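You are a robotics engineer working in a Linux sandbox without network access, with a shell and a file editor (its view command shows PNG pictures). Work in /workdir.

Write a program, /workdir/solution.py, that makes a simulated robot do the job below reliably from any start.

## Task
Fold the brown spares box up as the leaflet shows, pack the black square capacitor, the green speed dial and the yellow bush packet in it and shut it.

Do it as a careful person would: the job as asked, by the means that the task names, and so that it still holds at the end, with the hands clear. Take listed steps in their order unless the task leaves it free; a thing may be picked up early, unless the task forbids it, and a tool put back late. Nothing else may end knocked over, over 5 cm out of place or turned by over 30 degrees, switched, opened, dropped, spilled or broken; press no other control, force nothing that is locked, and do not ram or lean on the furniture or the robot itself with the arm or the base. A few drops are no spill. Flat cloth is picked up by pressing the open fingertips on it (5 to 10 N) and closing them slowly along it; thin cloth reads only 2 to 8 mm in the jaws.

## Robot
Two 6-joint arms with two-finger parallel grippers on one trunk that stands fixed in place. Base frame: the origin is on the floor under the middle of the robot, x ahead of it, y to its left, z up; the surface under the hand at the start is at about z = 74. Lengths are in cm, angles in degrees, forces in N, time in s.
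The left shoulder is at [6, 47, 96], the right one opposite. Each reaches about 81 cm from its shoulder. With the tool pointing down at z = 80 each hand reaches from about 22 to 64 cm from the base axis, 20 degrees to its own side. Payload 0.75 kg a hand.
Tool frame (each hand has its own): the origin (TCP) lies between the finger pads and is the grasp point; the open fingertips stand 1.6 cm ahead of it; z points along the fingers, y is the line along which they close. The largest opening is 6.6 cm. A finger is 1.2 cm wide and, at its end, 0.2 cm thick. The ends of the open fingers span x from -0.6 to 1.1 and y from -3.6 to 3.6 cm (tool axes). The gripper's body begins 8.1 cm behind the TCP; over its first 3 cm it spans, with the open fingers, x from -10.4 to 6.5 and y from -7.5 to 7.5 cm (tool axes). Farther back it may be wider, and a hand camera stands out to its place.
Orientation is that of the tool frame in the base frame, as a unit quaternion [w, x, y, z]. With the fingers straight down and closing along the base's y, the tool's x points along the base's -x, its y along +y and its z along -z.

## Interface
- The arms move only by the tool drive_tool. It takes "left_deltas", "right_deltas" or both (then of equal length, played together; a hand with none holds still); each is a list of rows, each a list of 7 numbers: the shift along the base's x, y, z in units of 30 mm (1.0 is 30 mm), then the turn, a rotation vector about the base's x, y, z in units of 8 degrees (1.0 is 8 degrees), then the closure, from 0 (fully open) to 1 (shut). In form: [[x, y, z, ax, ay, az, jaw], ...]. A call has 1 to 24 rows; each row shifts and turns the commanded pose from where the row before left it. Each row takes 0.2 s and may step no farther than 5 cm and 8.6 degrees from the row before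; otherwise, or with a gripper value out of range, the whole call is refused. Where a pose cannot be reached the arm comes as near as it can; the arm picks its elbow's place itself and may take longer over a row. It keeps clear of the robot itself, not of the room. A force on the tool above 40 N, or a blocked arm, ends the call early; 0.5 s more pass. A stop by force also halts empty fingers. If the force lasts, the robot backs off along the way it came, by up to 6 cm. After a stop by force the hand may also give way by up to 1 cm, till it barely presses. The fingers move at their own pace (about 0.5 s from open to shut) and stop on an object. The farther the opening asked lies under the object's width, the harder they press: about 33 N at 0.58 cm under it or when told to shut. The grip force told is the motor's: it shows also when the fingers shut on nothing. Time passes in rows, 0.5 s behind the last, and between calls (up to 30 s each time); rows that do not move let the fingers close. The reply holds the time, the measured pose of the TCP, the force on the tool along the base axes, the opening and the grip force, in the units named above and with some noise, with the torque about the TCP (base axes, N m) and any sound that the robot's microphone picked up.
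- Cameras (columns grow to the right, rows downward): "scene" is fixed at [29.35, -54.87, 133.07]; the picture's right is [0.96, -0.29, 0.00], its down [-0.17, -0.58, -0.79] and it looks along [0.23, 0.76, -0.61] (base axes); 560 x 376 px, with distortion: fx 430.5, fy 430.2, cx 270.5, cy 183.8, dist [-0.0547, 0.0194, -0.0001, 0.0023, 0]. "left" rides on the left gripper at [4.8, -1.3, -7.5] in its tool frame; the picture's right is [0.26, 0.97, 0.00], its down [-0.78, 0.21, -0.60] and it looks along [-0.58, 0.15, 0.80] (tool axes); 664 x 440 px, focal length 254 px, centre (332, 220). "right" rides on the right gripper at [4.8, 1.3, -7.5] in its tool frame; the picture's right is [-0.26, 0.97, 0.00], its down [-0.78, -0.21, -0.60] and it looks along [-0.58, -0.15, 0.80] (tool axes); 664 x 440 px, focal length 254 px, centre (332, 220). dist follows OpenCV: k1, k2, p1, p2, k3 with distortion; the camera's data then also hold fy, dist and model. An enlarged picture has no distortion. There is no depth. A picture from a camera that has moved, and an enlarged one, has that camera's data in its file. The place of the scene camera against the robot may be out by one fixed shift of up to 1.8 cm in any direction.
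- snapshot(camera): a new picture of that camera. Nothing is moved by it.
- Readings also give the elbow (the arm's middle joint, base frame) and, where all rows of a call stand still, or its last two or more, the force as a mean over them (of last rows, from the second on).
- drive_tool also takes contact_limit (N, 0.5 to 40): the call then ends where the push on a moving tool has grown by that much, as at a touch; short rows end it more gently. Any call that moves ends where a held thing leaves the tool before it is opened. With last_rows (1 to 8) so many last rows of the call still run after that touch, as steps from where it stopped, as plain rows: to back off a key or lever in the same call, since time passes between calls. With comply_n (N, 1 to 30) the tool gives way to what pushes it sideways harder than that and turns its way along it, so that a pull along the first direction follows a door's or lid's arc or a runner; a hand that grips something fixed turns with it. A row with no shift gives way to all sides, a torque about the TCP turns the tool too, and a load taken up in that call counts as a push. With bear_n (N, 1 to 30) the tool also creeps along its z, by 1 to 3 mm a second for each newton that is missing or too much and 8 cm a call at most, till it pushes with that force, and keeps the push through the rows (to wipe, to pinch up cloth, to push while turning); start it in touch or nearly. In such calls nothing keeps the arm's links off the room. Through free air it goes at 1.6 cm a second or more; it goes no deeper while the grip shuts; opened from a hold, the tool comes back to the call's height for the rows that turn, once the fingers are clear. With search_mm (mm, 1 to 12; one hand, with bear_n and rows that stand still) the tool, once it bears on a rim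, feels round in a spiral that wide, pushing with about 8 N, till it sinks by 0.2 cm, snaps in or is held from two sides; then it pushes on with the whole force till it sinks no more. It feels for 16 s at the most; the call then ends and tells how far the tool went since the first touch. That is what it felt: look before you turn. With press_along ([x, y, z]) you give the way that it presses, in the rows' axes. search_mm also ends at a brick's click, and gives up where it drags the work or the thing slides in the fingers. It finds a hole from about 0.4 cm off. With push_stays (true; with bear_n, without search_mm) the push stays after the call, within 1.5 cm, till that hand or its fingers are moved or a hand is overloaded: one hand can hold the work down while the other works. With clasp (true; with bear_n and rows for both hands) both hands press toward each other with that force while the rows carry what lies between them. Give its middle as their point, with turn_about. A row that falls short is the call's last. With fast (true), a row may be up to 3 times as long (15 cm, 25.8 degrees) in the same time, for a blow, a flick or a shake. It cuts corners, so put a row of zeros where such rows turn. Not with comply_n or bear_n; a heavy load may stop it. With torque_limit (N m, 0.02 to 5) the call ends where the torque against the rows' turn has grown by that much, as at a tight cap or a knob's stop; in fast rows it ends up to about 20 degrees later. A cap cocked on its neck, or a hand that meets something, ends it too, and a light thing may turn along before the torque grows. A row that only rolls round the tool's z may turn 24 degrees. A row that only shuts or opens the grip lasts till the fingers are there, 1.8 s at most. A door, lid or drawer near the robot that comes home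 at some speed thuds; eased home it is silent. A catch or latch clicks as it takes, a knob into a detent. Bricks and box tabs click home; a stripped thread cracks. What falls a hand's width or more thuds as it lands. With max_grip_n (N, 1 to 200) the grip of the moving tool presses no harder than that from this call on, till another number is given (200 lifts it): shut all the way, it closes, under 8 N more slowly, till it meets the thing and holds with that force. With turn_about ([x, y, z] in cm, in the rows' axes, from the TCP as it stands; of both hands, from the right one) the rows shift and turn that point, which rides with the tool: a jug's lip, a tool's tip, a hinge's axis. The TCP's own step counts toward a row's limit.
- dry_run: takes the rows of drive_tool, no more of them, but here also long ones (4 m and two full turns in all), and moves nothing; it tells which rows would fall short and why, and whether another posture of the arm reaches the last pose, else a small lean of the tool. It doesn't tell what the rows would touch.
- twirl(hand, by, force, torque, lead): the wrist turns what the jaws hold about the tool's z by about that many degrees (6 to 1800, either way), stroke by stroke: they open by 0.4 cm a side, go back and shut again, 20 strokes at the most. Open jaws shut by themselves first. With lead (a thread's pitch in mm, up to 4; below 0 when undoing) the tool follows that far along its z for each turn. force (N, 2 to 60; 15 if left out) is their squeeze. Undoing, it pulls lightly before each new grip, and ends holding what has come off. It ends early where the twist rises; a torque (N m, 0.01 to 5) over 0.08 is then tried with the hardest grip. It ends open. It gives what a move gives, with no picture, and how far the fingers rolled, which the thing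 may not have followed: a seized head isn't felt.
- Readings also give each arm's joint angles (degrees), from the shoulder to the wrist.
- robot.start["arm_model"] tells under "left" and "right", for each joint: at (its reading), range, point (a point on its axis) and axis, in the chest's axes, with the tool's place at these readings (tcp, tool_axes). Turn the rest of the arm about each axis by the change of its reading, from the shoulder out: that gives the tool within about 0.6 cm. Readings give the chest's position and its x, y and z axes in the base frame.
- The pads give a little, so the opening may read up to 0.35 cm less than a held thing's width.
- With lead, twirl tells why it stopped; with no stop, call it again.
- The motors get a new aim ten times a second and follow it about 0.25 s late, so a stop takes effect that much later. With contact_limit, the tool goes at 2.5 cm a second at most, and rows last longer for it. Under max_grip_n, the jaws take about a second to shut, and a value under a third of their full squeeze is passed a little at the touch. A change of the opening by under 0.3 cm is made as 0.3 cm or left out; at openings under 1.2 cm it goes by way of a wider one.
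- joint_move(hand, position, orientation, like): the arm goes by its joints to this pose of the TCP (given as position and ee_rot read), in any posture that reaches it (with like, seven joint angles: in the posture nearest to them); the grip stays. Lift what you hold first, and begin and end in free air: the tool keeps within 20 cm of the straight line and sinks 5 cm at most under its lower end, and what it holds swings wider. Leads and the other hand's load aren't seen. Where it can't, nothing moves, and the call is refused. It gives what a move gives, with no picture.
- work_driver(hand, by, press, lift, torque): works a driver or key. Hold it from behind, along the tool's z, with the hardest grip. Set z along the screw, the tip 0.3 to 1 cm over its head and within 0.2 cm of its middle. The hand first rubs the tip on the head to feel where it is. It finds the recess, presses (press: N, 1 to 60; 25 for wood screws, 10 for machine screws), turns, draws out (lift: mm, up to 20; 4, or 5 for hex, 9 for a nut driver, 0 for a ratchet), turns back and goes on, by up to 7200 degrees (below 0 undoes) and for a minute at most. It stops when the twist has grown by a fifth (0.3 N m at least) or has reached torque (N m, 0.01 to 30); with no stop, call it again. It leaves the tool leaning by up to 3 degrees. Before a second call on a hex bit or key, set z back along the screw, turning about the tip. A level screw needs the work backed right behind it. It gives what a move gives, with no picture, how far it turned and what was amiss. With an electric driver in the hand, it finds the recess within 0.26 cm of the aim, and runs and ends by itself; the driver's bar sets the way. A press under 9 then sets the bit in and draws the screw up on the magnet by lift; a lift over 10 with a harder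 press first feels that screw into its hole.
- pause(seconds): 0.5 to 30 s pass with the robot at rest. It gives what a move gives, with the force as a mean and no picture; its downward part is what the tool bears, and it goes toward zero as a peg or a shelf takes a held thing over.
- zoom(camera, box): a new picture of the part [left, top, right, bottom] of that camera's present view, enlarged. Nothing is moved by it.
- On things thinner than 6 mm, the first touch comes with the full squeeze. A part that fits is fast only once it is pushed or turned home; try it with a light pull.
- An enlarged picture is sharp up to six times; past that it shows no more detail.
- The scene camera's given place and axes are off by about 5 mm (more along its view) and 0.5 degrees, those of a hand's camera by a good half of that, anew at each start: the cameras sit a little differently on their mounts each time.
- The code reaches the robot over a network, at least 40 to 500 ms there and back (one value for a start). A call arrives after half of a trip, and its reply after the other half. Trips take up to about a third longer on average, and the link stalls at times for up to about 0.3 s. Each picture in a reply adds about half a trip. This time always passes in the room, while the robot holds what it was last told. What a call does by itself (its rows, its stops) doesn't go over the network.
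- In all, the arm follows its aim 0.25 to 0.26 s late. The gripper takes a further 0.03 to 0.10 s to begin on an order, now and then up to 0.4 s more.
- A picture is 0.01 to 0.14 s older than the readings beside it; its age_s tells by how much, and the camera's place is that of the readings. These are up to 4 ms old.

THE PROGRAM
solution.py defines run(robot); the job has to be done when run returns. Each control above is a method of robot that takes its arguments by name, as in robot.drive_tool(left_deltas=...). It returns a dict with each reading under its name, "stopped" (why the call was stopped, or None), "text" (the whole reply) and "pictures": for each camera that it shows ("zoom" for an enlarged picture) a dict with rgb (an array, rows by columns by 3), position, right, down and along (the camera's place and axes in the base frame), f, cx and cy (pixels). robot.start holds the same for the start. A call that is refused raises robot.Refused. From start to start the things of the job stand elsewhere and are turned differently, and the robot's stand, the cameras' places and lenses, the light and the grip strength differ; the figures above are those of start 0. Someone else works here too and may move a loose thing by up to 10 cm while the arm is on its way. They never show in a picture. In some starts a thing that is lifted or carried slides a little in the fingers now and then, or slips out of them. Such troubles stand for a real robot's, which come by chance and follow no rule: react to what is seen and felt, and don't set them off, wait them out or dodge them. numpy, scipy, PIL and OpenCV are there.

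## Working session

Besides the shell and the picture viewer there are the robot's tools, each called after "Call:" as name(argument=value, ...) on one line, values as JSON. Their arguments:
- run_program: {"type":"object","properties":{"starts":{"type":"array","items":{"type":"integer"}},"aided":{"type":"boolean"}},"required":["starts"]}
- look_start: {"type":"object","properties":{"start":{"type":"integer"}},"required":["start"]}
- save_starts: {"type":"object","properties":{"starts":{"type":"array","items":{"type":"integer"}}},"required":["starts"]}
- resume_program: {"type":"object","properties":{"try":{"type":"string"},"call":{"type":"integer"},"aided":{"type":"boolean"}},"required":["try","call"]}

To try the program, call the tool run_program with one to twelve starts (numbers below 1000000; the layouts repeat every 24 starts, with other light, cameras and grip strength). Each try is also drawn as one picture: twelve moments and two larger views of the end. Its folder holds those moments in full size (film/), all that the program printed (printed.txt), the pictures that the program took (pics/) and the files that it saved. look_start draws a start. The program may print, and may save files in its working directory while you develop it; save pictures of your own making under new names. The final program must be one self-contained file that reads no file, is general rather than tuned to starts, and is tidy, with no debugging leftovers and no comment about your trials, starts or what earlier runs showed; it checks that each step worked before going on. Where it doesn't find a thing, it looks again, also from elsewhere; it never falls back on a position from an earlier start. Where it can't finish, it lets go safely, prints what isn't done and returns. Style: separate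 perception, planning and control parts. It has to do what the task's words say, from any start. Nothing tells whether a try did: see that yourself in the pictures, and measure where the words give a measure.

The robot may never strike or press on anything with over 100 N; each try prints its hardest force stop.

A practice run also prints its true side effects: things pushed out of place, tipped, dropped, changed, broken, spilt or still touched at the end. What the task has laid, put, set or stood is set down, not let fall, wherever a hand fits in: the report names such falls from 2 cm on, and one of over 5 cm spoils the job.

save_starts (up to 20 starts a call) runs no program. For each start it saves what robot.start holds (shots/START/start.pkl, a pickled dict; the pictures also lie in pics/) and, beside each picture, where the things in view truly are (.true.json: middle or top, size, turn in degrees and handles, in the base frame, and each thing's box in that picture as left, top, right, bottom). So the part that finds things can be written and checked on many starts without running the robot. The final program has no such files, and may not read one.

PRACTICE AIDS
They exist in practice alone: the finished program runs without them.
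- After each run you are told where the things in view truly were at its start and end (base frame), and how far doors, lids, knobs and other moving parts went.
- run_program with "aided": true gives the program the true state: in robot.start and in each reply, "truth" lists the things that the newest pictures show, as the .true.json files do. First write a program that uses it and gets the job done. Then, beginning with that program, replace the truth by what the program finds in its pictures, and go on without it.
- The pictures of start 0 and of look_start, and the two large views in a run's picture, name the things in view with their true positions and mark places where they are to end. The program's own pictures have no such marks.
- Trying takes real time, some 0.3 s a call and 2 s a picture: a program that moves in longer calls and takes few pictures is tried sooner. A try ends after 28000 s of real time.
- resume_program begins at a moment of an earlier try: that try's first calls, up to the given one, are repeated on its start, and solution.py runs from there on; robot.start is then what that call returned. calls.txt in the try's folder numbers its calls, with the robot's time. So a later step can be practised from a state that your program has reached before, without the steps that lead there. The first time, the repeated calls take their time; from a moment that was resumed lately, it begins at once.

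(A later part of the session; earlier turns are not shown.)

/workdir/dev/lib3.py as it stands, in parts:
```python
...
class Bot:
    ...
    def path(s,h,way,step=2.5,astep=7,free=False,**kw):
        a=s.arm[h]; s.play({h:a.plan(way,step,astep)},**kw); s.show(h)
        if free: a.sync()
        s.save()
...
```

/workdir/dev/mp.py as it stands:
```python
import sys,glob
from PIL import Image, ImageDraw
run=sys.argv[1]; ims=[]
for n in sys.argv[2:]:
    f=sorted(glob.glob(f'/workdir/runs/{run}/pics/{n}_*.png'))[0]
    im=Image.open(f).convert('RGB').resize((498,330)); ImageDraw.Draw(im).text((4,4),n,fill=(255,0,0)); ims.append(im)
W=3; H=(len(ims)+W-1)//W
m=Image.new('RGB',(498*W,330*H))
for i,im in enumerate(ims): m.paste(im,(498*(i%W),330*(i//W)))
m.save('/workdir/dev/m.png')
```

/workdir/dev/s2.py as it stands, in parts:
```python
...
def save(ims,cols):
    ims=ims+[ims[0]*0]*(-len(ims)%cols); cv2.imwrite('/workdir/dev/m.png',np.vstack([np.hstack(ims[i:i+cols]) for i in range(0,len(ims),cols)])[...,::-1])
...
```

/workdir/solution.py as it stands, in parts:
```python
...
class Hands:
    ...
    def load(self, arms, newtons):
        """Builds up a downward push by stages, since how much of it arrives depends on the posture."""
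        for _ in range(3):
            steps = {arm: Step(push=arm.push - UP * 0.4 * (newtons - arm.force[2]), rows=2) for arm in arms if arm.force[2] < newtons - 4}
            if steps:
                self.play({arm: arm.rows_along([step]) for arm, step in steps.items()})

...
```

View /workdir/runs/102_start166/film.png

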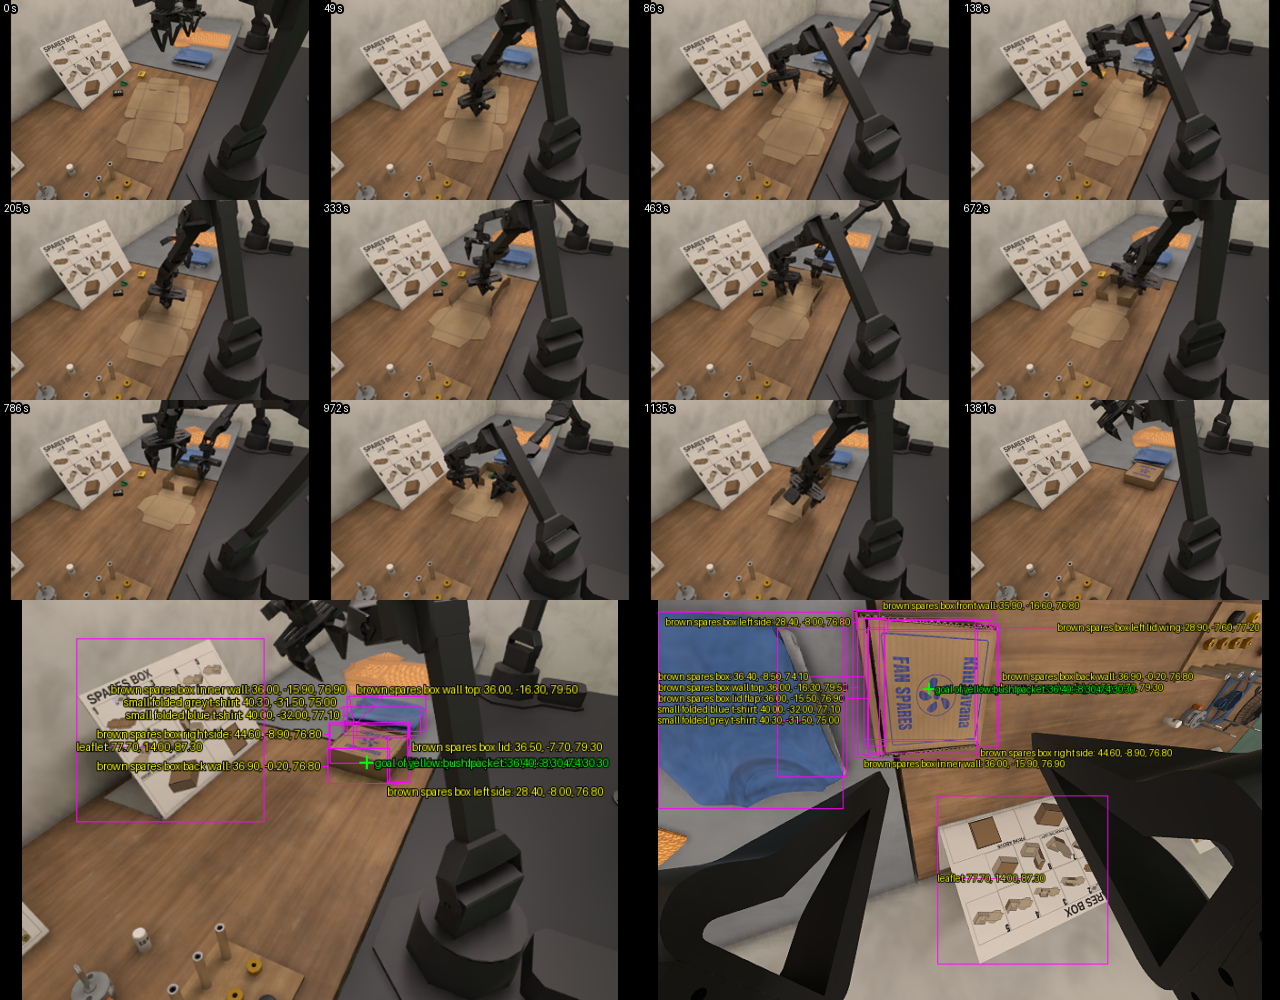

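```bash
cd /workdir; cat runs/102_start163/pics/822_left.json; echo; python - <<'E'
import glob,json,os
for r in ['102_start163']:
    fs=sorted(glob.glob(f'runs/{r}/pics/*.json'),key=lambda f:int(os.path.basename(f).split('_')[0]))
    for f in fs[-60:]:
        d=json.load(open(f))
        print(os.path.basename(f),[round(v,1) for v in d.get('position',[])],[round(v,2) for v in d.get('along',[])])
E
grep -n "def " solution.py | tail -70
```

```text
{"position": [43.92, 46.04, 100.04], "right": [-0.0817, 0.7638, -0.6403], "down": [0.958, 0.2373, 0.1607], "along": [0.2747, -0.6004, -0.751], "f": 254.2, "cx": 332.0, "cy": 220.0, "age_s": 0.03}
482_right.json [29.7, -2.4, 111.8] [0.61, 0.37, -0.7]
484_right.json [32.4, -10.7, 93.2] [0.72, 0.21, -0.66]
485_left.json [43.3, 11.1, 93.0] [-0.2, 0.25, -0.95]
494_right.json [32.4, -10.8, 93.3] [0.72, 0.21, -0.66]
538_left.json [40.7, 30.0, 113.5] [0.38, -0.38, -0.84]
539_right.json [30.1, -2.7, 111.7] [0.6, 0.37, -0.71]
542_right.json [36.3, 8.6, 93.4] [-0.16, -0.43, -0.89]
550_left.json [32.9, 18.7, 112.1] [0.38, -0.37, -0.85]
551_right.json [22.6, -14.4, 112.1] [0.58, 0.35, -0.74]
553_left.json [50.2, 20.7, 90.8] [0.8, -0.21, -0.56]
570_left.json [28.9, 0.1, 90.2] [0.77, -0.32, -0.55]
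580_left.json [33.1, 18.3, 113.7] [0.4, -0.39, -0.83]
581_right.json [22.1, -14.5, 111.6] [0.62, 0.34, -0.71]
583_right.json [47.3, -13.0, 91.9] [0.72, -0.07, -0.69]
595_right.json [35.5, -7.9, 91.5] [0.24, 0.69, -0.68]
606_left.json [33.1, 18.1, 111.7] [0.38, -0.37, -0.85]
607_right.json [22.4, -14.6, 112.7] [0.63, 0.34, -0.7]
609_left.json [48.2, 12.5, 87.6] [0.95, -0.14, -0.26]
627_left.json [25.6, 4.7, 93.2] [0.65, -0.27, -0.71]
638_left.json [33.3, 17.9, 112.8] [0.39, -0.38, -0.84]
639_right.json [22.6, -14.7, 111.1] [0.61, 0.34, -0.71]
641_right.json [44.3, -0.8, 91.9] [-0.19, -0.59, -0.78]
649_left.json [37.9, 16.5, 112.1] [0.38, -0.4, -0.83]
650_right.json [27.8, -16.4, 112.8] [0.58, 0.34, -0.74]
653_left.json [50.5, 22.0, 91.1] [0.09, -0.82, -0.57]
654_right.json [35.7, 9.7, 92.7] [-0.22, -0.0, -0.98]
664_left.json [50.6, 22.0, 91.0] [0.1, -0.82, -0.57]
682_left.json [50.2, 35.9, 99.7] [0.35, -0.61, -0.71]
684_left.json [34.4, 30.6, 100.3] [0.72, -0.48, -0.51]
703_left.json [49.3, 36.5, 99.4] [0.36, -0.6, -0.71]
706_left.json [34.2, 30.8, 100.1] [0.73, -0.46, -0.51]
718_left.json [39.0, 16.0, 112.7] [0.38, -0.36, -0.85]
719_right.json [28.6, -16.0, 113.3] [0.58, 0.34, -0.75]
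722_left.json [28.5, 12.3, 93.4] [0.14, 0.45, -0.88]
723_right.json [43.3, 8.9, 92.5] [-0.17, 0.05, -0.98]
732_left.json [28.4, 12.4, 93.2] [0.14, 0.45, -0.88]
751_left.json [35.7, 37.0, 99.8] [0.25, -0.6, -0.76]
753_left.json [16.8, 31.0, 99.8] [0.75, -0.42, -0.51]
772_left.json [36.5, 36.6, 99.8] [0.24, -0.6, -0.76]
774_left.json [17.9, 31.8, 99.7] [0.74, -0.44, -0.51]
787_left.json [39.8, 16.9, 112.3] [0.35, -0.39, -0.85]
788_right.json [29.2, -15.8, 113.8] [0.56, 0.35, -0.75]
790_left.json [38.0, 29.9, 94.7] [0.19, -0.27, -0.94]
791_right.json [33.6, 7.3, 89.0] [0.79, 0.32, -0.52]
803_left.json [37.9, 30.0, 94.5] [0.18, -0.27, -0.95]
822_left.json [43.9, 46.0, 100.0] [0.27, -0.6, -0.75]
824_left.json [24.8, 40.1, 100.1] [0.73, -0.45, -0.51]
835_left.json [39.1, 16.7, 112.3] [0.39, -0.38, -0.84]
836_right.json [28.8, -15.7, 113.1] [0.61, 0.36, -0.7]
838_left.json [34.2, 26.1, 91.7] [0.73, -0.01, -0.69]
839_right.json [25.4, -12.9, 84.5] [0.94, 0.34, 0.02]
848_left.json [34.1, 26.1, 91.7] [0.73, -0.01, -0.69]
865_left.json [39.2, 17.3, 112.4] [0.38, -0.39, -0.84]
866_right.json [28.4, -15.1, 111.7] [0.61, 0.35, -0.71]
868_left.json [41.9, 32.2, 97.2] [-0.16, -0.2, -0.97]
869_right.json [25.8, -12.6, 85.0] [0.94, 0.34, 0.01]
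878_left.json [41.8, 32.3, 97.3] [-0.16, -0.2, -0.97]
900_right.json [25.9, -20.3, 107.3] [0.77, 0.4, -0.5]
929_left.json [39.8, 17.0, 112.4] [0.37, -0.39, -0.84]
930_right.json [28.6, -15.7, 111.8] [0.62, 0.35, -0.7]
1358:    def resync(self):
1364:    def row(self, shift=ZERO, spin=ZERO):
1367:    def rows_to_joints(self, q):
1379:    def rows_along(self, steps, pace=1.0):
1400:    def rows_relaxing(self, leaving):
1407:    def rows_swinging(self, goal, count):
1413:    def swing_length(self, goal):
1422:    def __init__(self, robot):
1428:    def listen(self, reply):
1432:    def note(self, reply):
1437:    def snapshot(self, side):
1440:    def wait(self, seconds):
1444:    def play(self, rows, **options):
1465:    def move(self, arm, *steps, pace=2.5, **options):
1468:    def follow(self, paths, pace):
1476:    def settle(self, points, tolerance=0.35):
1486:    def swing(self, goals):
1493:    def bear(self, steps, newtons, along=-UP, **options):
1498:    def land(self, arms, newtons=3):
1510:    def load(self, arms, newtons):
1517:    def press(self, arm, newtons, brace=ZERO):
1522:    def back_off(self, shifts):
1536:    def withdraw(self, arm, shift):
1563:    def __init__(self, robot):
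1572:    def locked(self):
1576:    def travel(self, *stances):
1585:    def views_from(self, stances):
1589:    def look(self, guesses=({},)):
1604:    def glance(self, stances, unsure=(), views=None):
1613:    def arrange(self, spot, planner, *details):
1624:    def descend(self, points):
1632:    def alight(self, points):
1637:    def rise(self, *arms):
1640:    def begin(self, worker, holder, newtons, brace=ZERO):
1649:    def drag(self, spot):
1673:    def pry(self, fold, stance, preload, newtons=12):
1700:    def crease(self, fold, stance, limit, dwell):
1713:    def fold(self, name, spot, limit=None, dwell=0):
1733:    def fold_ear(self, name, reach):
1749:    def nudge(self, name, angle):
1759:    def pull(self):
1776:    def roll(self):
1805:    def carry(self, spot):
1819:    def seek(self, item):
1835:    def reach_for(self, item):
1859:    def set_down(self, stance):
1868:    def pack(self, item):
1886:    def lift_lid(self):
1901:    def shut(self):
1930:    def press_lid(self):
1940:    def recover(self):
1967:    def ensure(self, task):
1980:    def find_box(self):
1995:    def folding(self, name, least, attempt, unsure, what=None):
1998:    def side_task(self, name, spot):
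2002:    def ear_task(self, name):
2005:    def wing_task(self, name):
2008:    def flap_task(self):
2012:    def item_task(self, item):
2013:        def packed():
2017:        def attempt(count):
2026:    def stand_sides(self, *wanted):
2033:    def raise_front(self, _):
2037:    def lock_front(self, _):
2041:    def raise_back(self, count):
2050:    def is_raised(self):
2053:    def is_shut(self):
2056:    def close_lid(self, count):
2064:    def tasks(self):
2078:def run(robot):
```

```bash
cd /workdir; sed -n 1815,2089p solution.py
```

```text
        hands.move(arm, Step(arm.target + (end - arm.tip) * vec(1, 1, 0)), Step(width=3.0, rows=5))
        self.box = goal
        self.rise(arm)

    def seek(self, item):
        """Finds the item in the last views of the box, or else from one place after another.

        Where a close look has just missed the item, the views of the box are believed only if it is in there."""
        views, self.items = self.views, {}
        for spot in ((58, 10), (56, -4), (58, 26), (44, 22), (40, -6), (32, 20), None):
            seen = [find_item(views, each, self.box, vec(50, 10), 34) for each in ITEMS]
            self.items |= {each.name: each for each in seen if each}
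            found = self.items.get(item.name)
            if found and (self.missed != item.name or views is not self.views or self.box.covers(found.place)):
                return found
            self.items.pop(item.name, None)
            with suppress(Trouble):
                views = self.views_from(plan_item_look(self.box, vec(*spot, TABLE_Z))) if spot else []
        return None

    def reach_for(self, item):
        """Brings the open fingers round the item. Returns the stances for its old place and for its place in the box."""
        hands, others = self.hands, [other for other in self.items.values() if other.name != item.name]
        for _ in range(3):
            take, put = plan_pack(self.box, item, others)
            self.travel(take, resting(OTHER[take.side]))
            expected, item = item, find_item([self.eyes.take(take.side)], item, self.box, item.place, 12)
            if item is None and self.missed != expected.name:
                self.missed = expected.name
                raise Trouble('it is not where it was')
            item, self.missed = item or expected, None
            shift, spin = np.linalg.norm(item.place - expected.place), abs(wrap(2 * (item.yaw - expected.yaw))) / 2
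            if shift < np.clip(2 * take.ease, 0.4, 1.5) and spin < 15:
                break
        arm, step = self.arms[take.side], take.steps[0]
        point = step.point + item.place - expected.place
        hands.move(arm, Step(width=step.width))
        self.alight({take: point})
        point[2] = arm.tip[2] + (1.1 if item.foot else 0.3)
        hands.back_off({arm: UP * 1.5})
        hands.settle({arm: point}, 0.2)
        take.ready = replace(take.ready, width=0.0)
        return take, put

    def set_down(self, stance):
        """Lowers what the hand holds till it rests, and lets go."""
        arm = self.arms[stance.side]
        if arm.opening > EMPTY:
            self.alight({stance: stance.steps[0].point + UP * 0.8})
        width = min(OPEN, arm.opening + 1.5)
        self.hands.move(arm, Step(width=width, rows=3), Step(rows=3), max_grip_n=200)
        self.rise(arm)

    def pack(self, item):
        """Carries the item into the box. What cannot be taken there is put back."""
        take, put = self.reach_for(item)
        arm = self.arms[take.side]
        try:
            self.hands.move(arm, Step(width=0.0), Step(rows=8), max_grip_n=SQUEEZE)
            self.hands.move(arm, Step(vec(*arm.target[:2], CLEAR_Z + 1)), pace=1.2)
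            if arm.opening > EMPTY:
                self.travel(put)
                self.glance((put,))
            self.set_down(put)
        except Trouble:
            if arm.width == 0 and arm.opening > EMPTY:
                self.rise(arm)
                self.travel(take)
                self.set_down(take)
            raise

    def lift_lid(self):
        """Draws the lid up by its flap, so that it stays far enough off the table for a finger to get under it."""
        hands = self.hands
        worker, holder = self.arrange(LID_WORK, plan_lift)
        arm, held = self.begin(worker, holder, 18)
        self.descend({worker: worker.steps[0].point})
        steps = [replace(step, width=0.0) for step in worker.steps]
        hands.move(arm, Step(width=0.0, rows=8), Step(rows=3))
        hands.follow({arm: steps[1:]}, 0.8)
        hands.wait(8)
        hands.move(arm, *steps[-2:2:-1], Step(width=4.0, rows=5), pace=0.8)
        hands.back_off({arm: -arm.axes[:, 2] * 5})
        self.box = self.box.folded({'back': 22})
        self.rise(held)

    def shut(self):
        """Swings the lid over, tucks its flap in behind the front wall, and presses it home."""
        hands = self.hands
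        worker, holder = self.arrange(LID_WORK, plan_shut)
        arm, helper = self.begin(worker, holder, 18)
        self.descend({worker: worker.steps[0].point})
        hands.follow({arm: worker.steps[1:-1]}, 0.9)
        hands.settle({arm: worker.steps[-2].point}, 0.3)
        hands.back_off({helper: UP * 1.2})
        hands.move(helper, Step(helper.tip - helper.axes[:, 2] * 5), Step(self.box.at(-10, -14, 12)))
        self.box = self.box.folded({'back': 90, 'lid': HALF_SHUT})
        peek = plan_peek(self.box, self.box.at(0, -2, 7), worker)
        self.travel(peek)
        self.glance((peek,), {'lid': (44, 65)})
        tucker, offset = plan_tuck(self.box), lid_angle(self.box, arm.tip) - self.box.angles['lid']
        lid = lambda: lid_angle(self.box, arm.tip) - offset
        closing = lambda angles: (straddling(self.box, angle + offset, worker.finger) for angle in angles)
        self.travel(tucker)
        hands.settle({helper: tucker.steps[0].point})
        hands.follow({helper: tucker.steps[1:-1]}, 0.5)
        angles = np.arange(lid() + 4, 100, 4)
        free = takewhile(lambda _: lid() < 77 and np.linalg.norm(arm.force) < 20, angles)
        hands.follow({arm: closing(free), helper: (Step(tucking(self.box, lid() + 4)) for _ in angles)}, 0.5)
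        hands.move(helper, Step(helper.target - self.box.axes @ Y * 4 + UP * 3), pace=1)
        hands.follow({arm: closing((85, 88))}, 0.5)
        self.box = self.box.folded({'lid': 86, 'flap': 94})
        self.press_lid()
        hands.back_off({arm: -arm.axes[:, 2] * 6})

    def press_lid(self):
        stance = plan_lid_press(self.box)
        self.travel(stance)
        arm, = self.descend({stance: stance.steps[0].point})
        self.hands.move(arm, stance.steps[1], pace=0.5)
        self.hands.land([arm], 5)
        self.hands.wait(12)
        self.pressed_home = arm.tip[2] < TABLE_Z + 6.5
        self.rise(arm)

    def recover(self):
        """Lets go of whatever the hands touch, and lifts them."""
        low = [arm for arm in self.arms.values() if arm.tip[2] < CLEAR_Z + 9]
        for arm in low:
            arm.width = min(OPEN, arm.opening + 1.5)
            with suppress(Trouble):
                self.hands.play({arm: [arm.row()] * 5}, max_grip_n=200)
        for arm in low:
            for count, shift in enumerate((UP * 1.5, -arm.axes[:, 2] * 4, UP * 3, UP * 3, UP * 3, UP * 3)):
                if count < 3 or arm.tip[2] < CLEAR_Z:
                    with suppress(Trouble):
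                        self.hands.withdraw(arm, shift)


@dataclass
class Task:
    """A step of the job: how to tell that it is done, how to make an attempt, and how the creases may lie after one."""
    what: str
    done: Callable
    attempt: Callable
    guesses: tuple = ({},)
    tries: int = 8


class Job(Skills):
    """The order of the work. Each step is tried, looked at, and tried again if it has not worked."""

    def ensure(self, task):
        for count in range(task.tries):
            if task.done():
                return
            try:
                task.attempt(count)
            except Trouble as trouble:
                print(f'While trying to {task.what}: {trouble}')
                self.recover()
            self.look(task.guesses)
        if not task.done():
            raise Trouble(f'could not {task.what}')

    def find_box(self):
        for guess in ((38, 10), (36, 24), (44, 0), (48, 14)):
            self.box = Box(*guess, 0)
            views = self.views_from(plan_look(self.box, (0, 6), 42))
            box = self.eyes.discover(views, self.box)
            if box is not None:
                self.box = box
                for pair in plan_calibration(box):
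                    views += self.views_from(pair)
                box = self.eyes.calibrate(views, box)
            if box is not None:
                self.box = box
                return self.look()
        raise Trouble('the flat box is not to be seen')

    def folding(self, name, least, attempt, unsure, what=None):
        return Task(what or f'fold the {name}', lambda: self.box.angles[name] >= least, attempt, (unsure,))

    def side_task(self, name, spot):
        ears = {ear: (-48, 12) for ear in EARS if PANELS[ear][0] == name}
        return self.folding(name, 74, lambda _: self.fold(name, spot, 152 + 5 * self.creased[name], 10), {name: (0, 110)} | ears)

    def ear_task(self, name):
        return self.folding(name, 80, lambda _: self.fold_ear(name, EARS[name] + 10 * min(self.creased[name], 2)), {name: (-20, 124)})

    def wing_task(self, name):
        return self.folding(name, 87, lambda _: self.fold(name, LID_WORK, 170, 1 + 4 * self.creased[name]), {name: (0, 115)})

    def flap_task(self):
        return self.folding('flap', 55, lambda _: self.fold('flap', LID_WORK, 128 + 5 * min(self.creased['flap'], 2)),
                            {'flap': (0, 90)} | BACK_EARS)

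    def item_task(self, item):
        def packed():
            found = self.seek(item)
            return found is not None and self.box.covers(found.place, 1)

        def attempt(count):
            if item.name not in self.items:
                self.carry(PACKING + Y * 12 * (count % 2))
            elif not count and not self.box.is_near(*PACKING, 15):
                self.carry(PACKING)
            else:
                self.pack(self.items[item.name])
        return Task(f'pack the {item.name}', packed, attempt)

    def stand_sides(self, *wanted):
        """Nudges each side wall once for each of these angles that it falls short of."""
        for name, (count, least) in product(SIDES, enumerate(wanted)):
            if self.box.angles[name] < least:
                self.nudge(name, 97 + 6 * count)
                self.look()

    def raise_front(self, _):
        self.stand_sides(82, 82)
        self.pull()

    def lock_front(self, _):
        self.stand_sides(89, 85)
        self.roll()

    def raise_back(self, count):
        """An ear that stands out over the back wall would hold it down."""
        self.ensure(self.flap_task())
        for name in BACK_EARS:
            if self.box.angles[name] < 86 + 4 * min(count, 2):
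                self.fold_ear(name, 112)
                self.look((BACK_EARS,))
        self.lift_lid()

    def is_raised(self):
        return self.box.angles['back'] >= 13

    def is_shut(self):
        return self.pressed_home and self.box.angles['back'] > 80 and self.box.angles['back'] + self.box.angles['lid'] > 175

    def close_lid(self, count):
        if self.box.angles['back'] > 80 and self.box.angles['lid'] > 74:
            self.press_lid()
        elif self.is_raised():
            self.shut()
        else:
            self.raise_back(count)

    def tasks(self):
        return [self.side_task('far side', FAR_WORK),
                self.folding('inner', 10, lambda _: self.fold('inner', FAR_WORK), {'inner': (0, 60)}, 'lift the inner wall'),
                self.side_task('near side', WALL_WORK),
                *map(self.ear_task, EARS),
                self.folding('front', 35, self.raise_front, {'front': (0, 80), 'inner': (0, 70)}, 'raise the front wall'),
                Task('lock the front wall', lambda: self.locked, self.lock_front, WALL_STATES),
                *map(self.item_task, ITEMS),
                *map(self.wing_task, ('far wing', 'near wing')),
                self.flap_task(),
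                Task('raise the lid', self.is_raised, self.raise_back, RAISED_STATES),
                Task('shut the lid', self.is_shut, self.close_lid, LID_STATES)]


def run(robot):
    job = Job(robot)
    left = job.tasks()
    try:
        job.find_box()
        while left:
            job.ensure(left[0])
            left.pop(0)
        print('The box is folded, packed and shut.')
    except (Trouble, robot.Refused) as trouble:
        job.recover()
        print(f'Stopped: {trouble}. Not done: {", ".join(task.what for task in left)}.')
```

```bash
cd /workdir; python dev/mp.py 102_start163 638 649 650 718 719 787 788 835 836
```

```text
(no output)
```

View /workdir/dev/m.png

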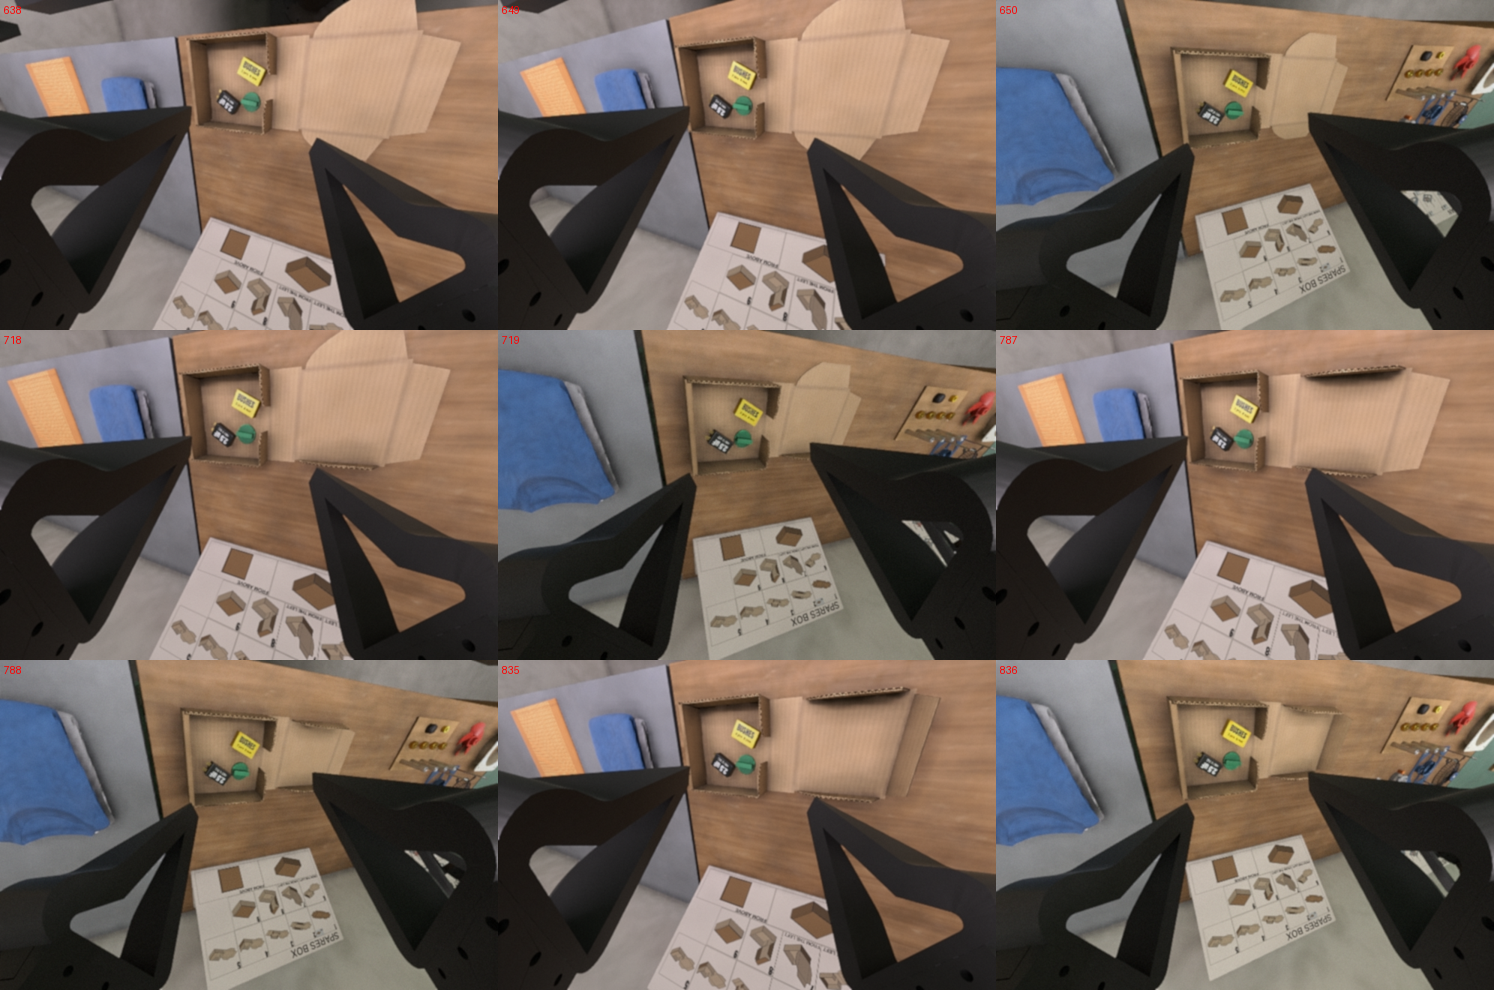

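```bash
cd /workdir; cat > dev/lastlook.py <<'E'
import glob,json,os,sys
from PIL import Image, ImageDraw
pre=sys.argv[1]; back=int(sys.argv[2]) if len(sys.argv)>2 else 2
ims=[]
for r in sorted(glob.glob(f'/workdir/runs/{pre}_start*')):
    fs=sorted(glob.glob(f'{r}/pics/*_left.json'),key=lambda f:int(os.path.basename(f).split('_')[0]))
    hi=[f for f in fs if json.load(open(f))['position'][2]>110]
    f=hi[-back]
    im=Image.open(f[:-5]+'.png').convert('RGB').crop((150,0,664,300)).resize((498,291))
    ImageDraw.Draw(im).text((4,4),r[-3:]+' '+os.path.basename(f),fill=(255,0,0)); ims.append(im)
W=3; H=(len(ims)+W-1)//W
m=Image.new('RGB',(498*W,291*H))
for i,im in enumerate(ims): m.paste(im,(498*(i%W),291*(i//W)))
m.save('/workdir/dev/m%d.png'%back)
E
python dev/lastlook.py 102 2; python dev/lastlook.py 102 1
```

```text
(no output)
```

View /workdir/dev/m2.png

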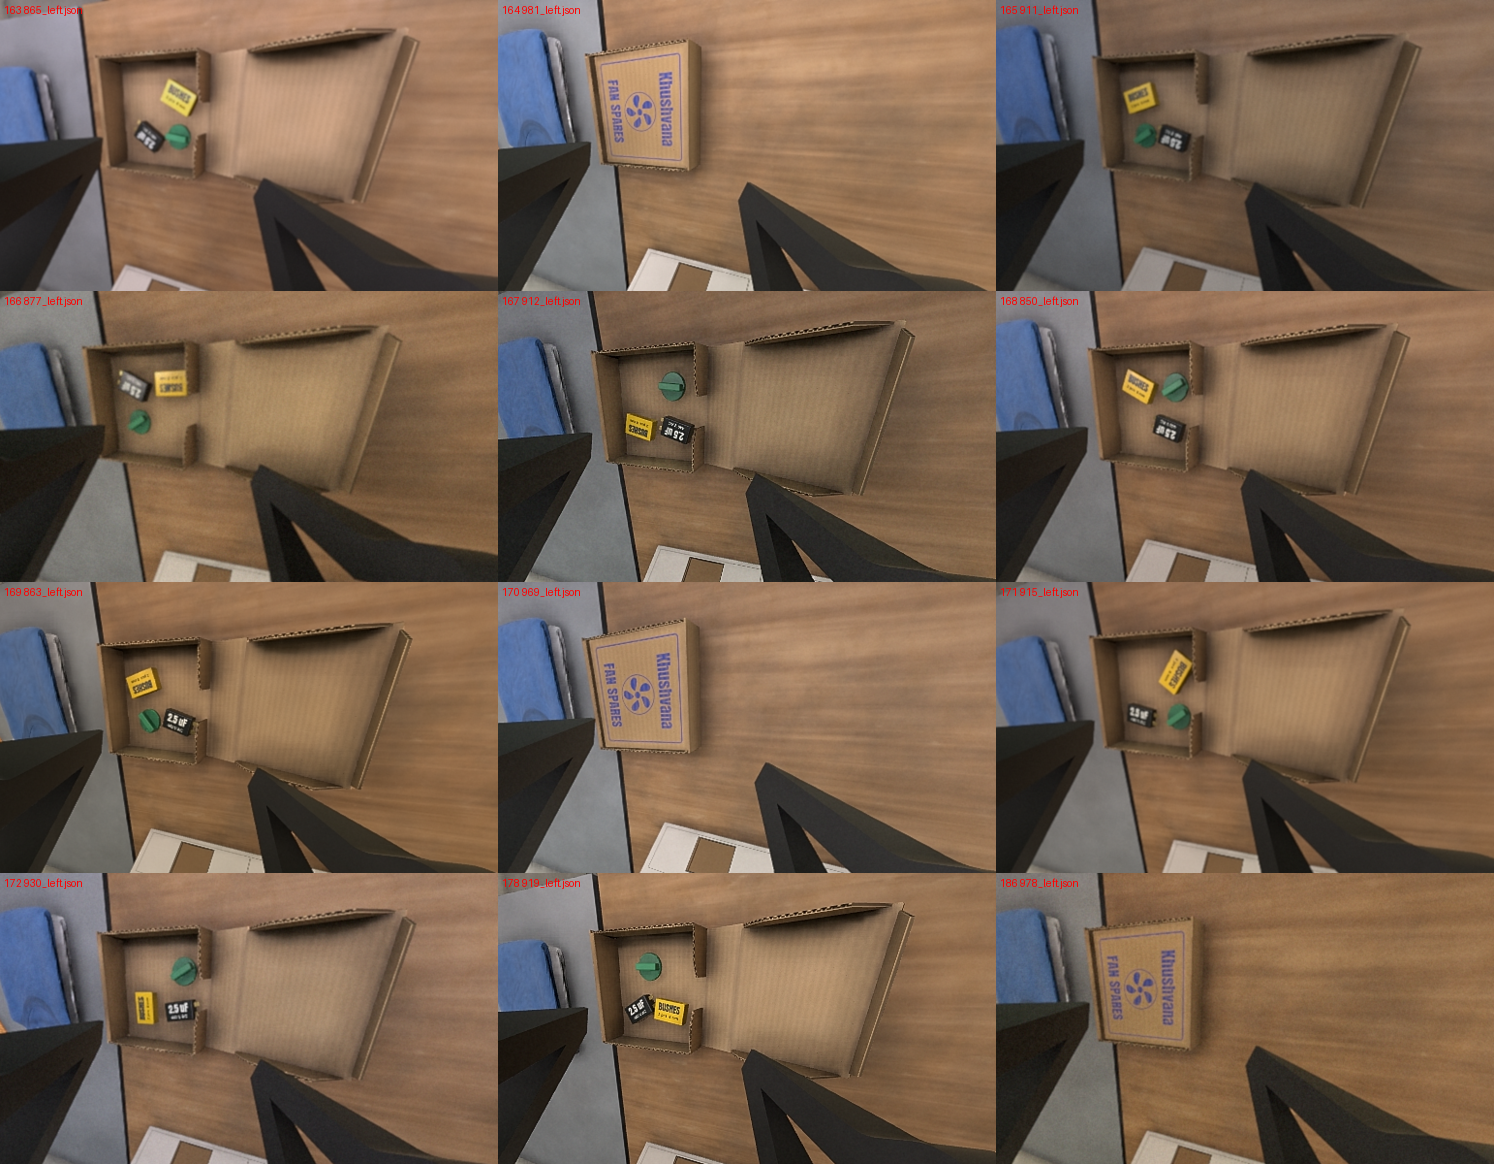

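View /workdir/dev/m1.png

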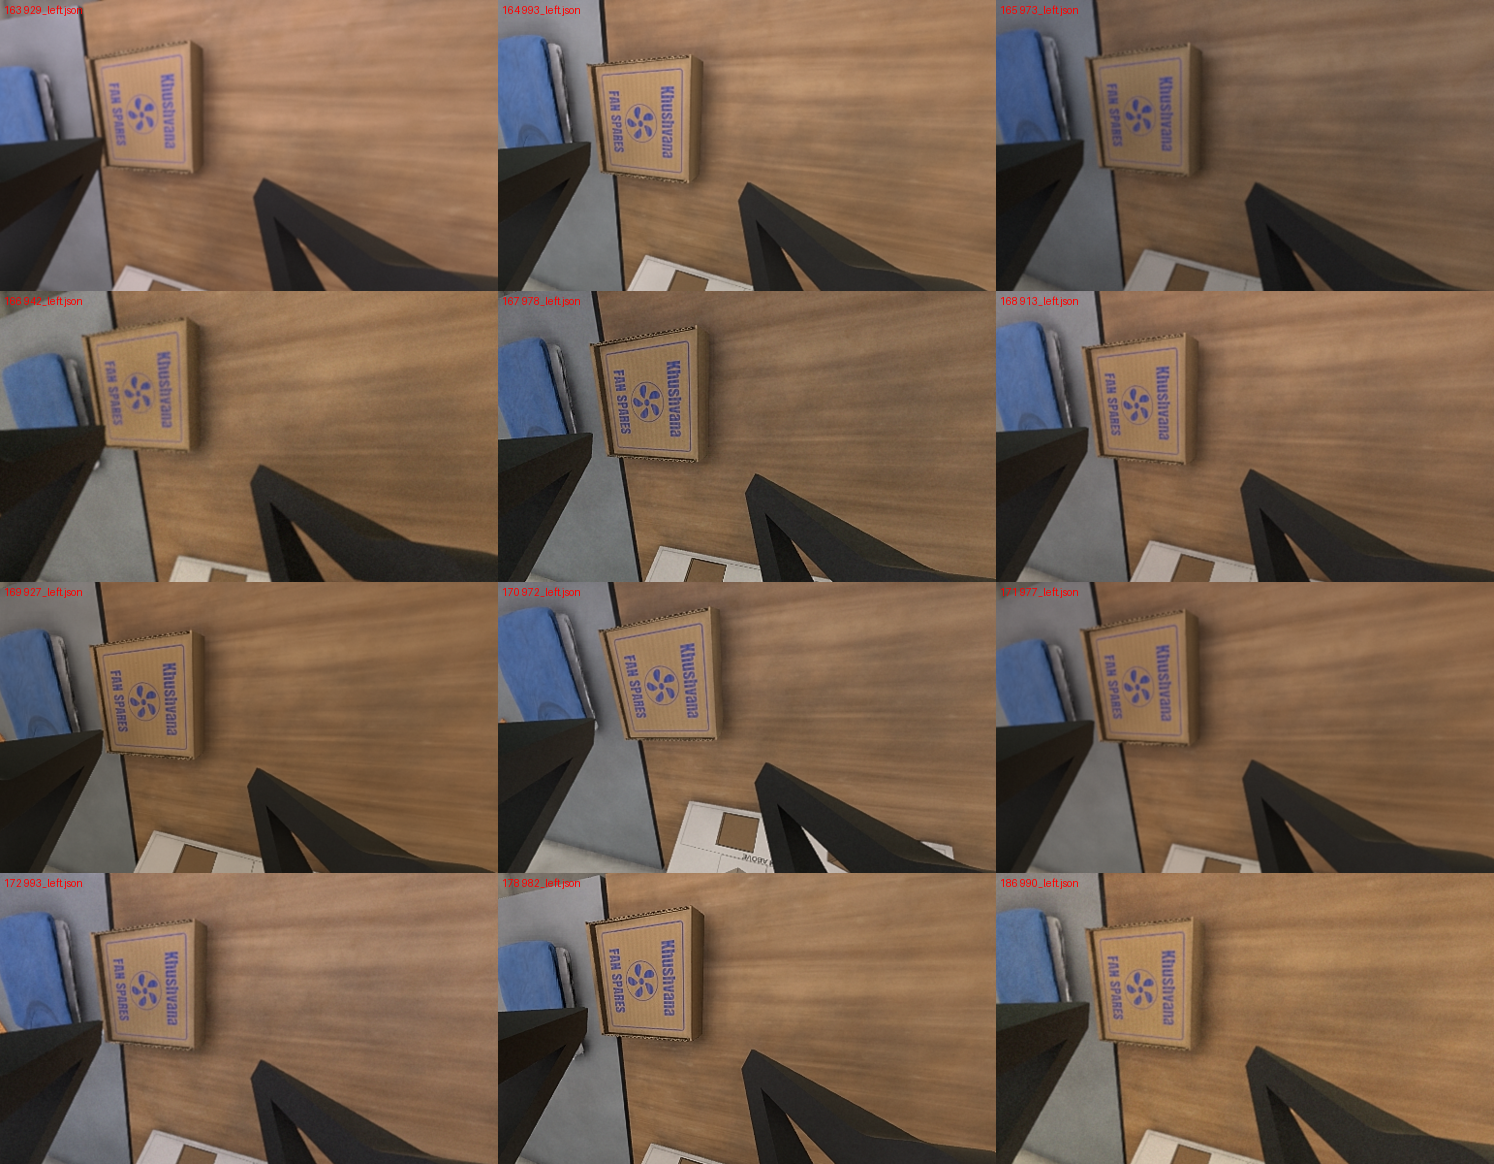

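```bash
cd /workdir; python dev/lastlook.py 102 3; for d in runs/102_start*; do echo "== $d"; cat $d/printed.txt; cmp $d/solution.py solution.py; done; python -m pyflakes solution.py 2>&1 | head; grep -nE "open\(|pickle|truth|imwrite|\.save\(" solution.py
```

```text
== runs/102_start163
The box is folded, packed and shut.
== runs/102_start164
The box is folded, packed and shut.
== runs/102_start165
The box is folded, packed and shut.
== runs/102_start166
The box is folded, packed and shut.
== runs/102_start167
While trying to lift the inner wall: stopped in row 5 (left hand): the force on the tool passed its limit at 42 N (the readings are from after the stop); the commanded pose is now the measured one
While trying to raise the front wall: the box has moved
While trying to raise the front wall: the box has moved
The box is folded, packed and shut.
== runs/102_start168
The box is folded, packed and shut.
== runs/102_start169
The box is folded, packed and shut.
== runs/102_start170
The box is folded, packed and shut.
== runs/102_start171
While trying to raise the front wall: the box has moved
While trying to raise the front wall: the box has moved
The box is folded, packed and shut.
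== runs/102_start172
The box is folded, packed and shut.
== runs/102_start178
The box is folded, packed and shut.
== runs/102_start186
While trying to lock the front wall: the box has moved
While trying to lock the front wall: the box has moved
The box is folded, packed and shut.
python3.13: No module named pyflakes
```

View /workdir/dev/m3.png

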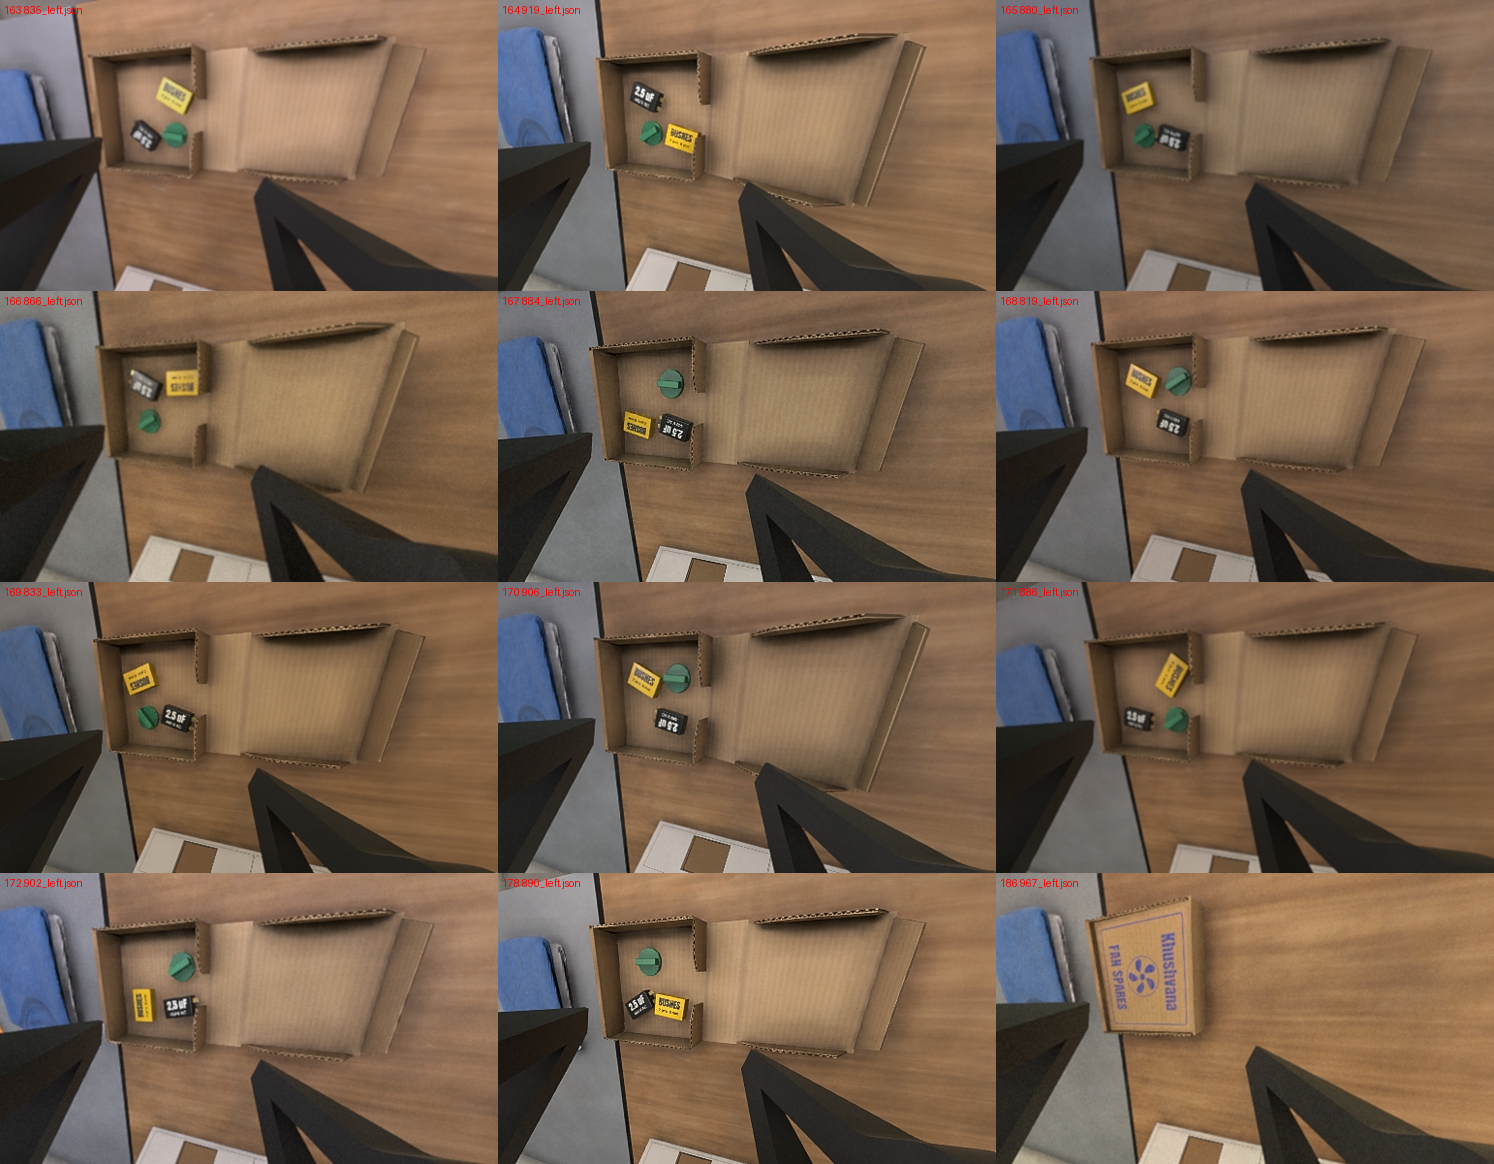

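```bash
cd /workdir; python dev/lastlook.py 102 4; python -c "
from PIL import Image
Image.open('dev/m4.png').crop((996,873,1494,1164)).resize((996,582)).save('dev/m.png')"
```

```text
(no output)
```

View /workdir/dev/m.png

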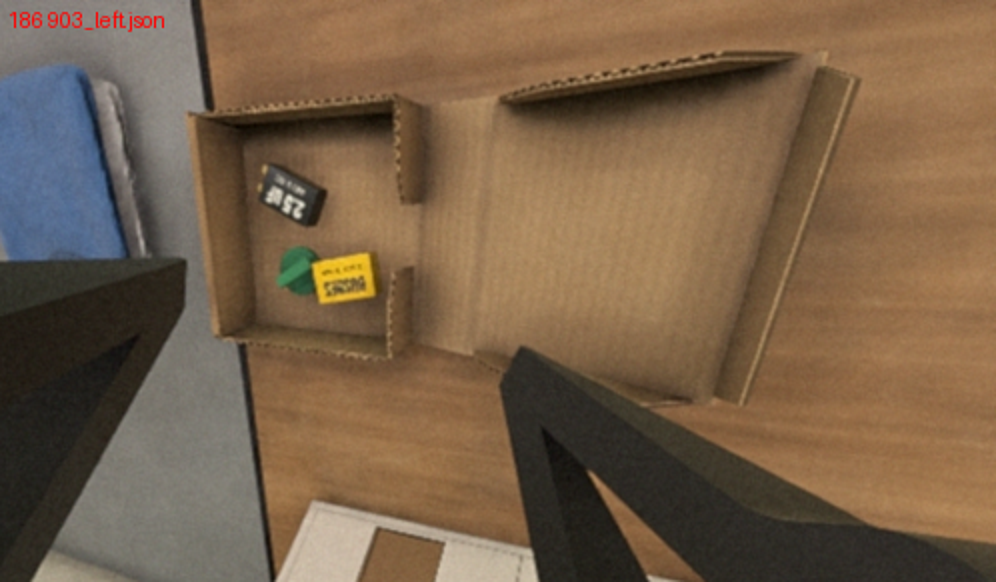

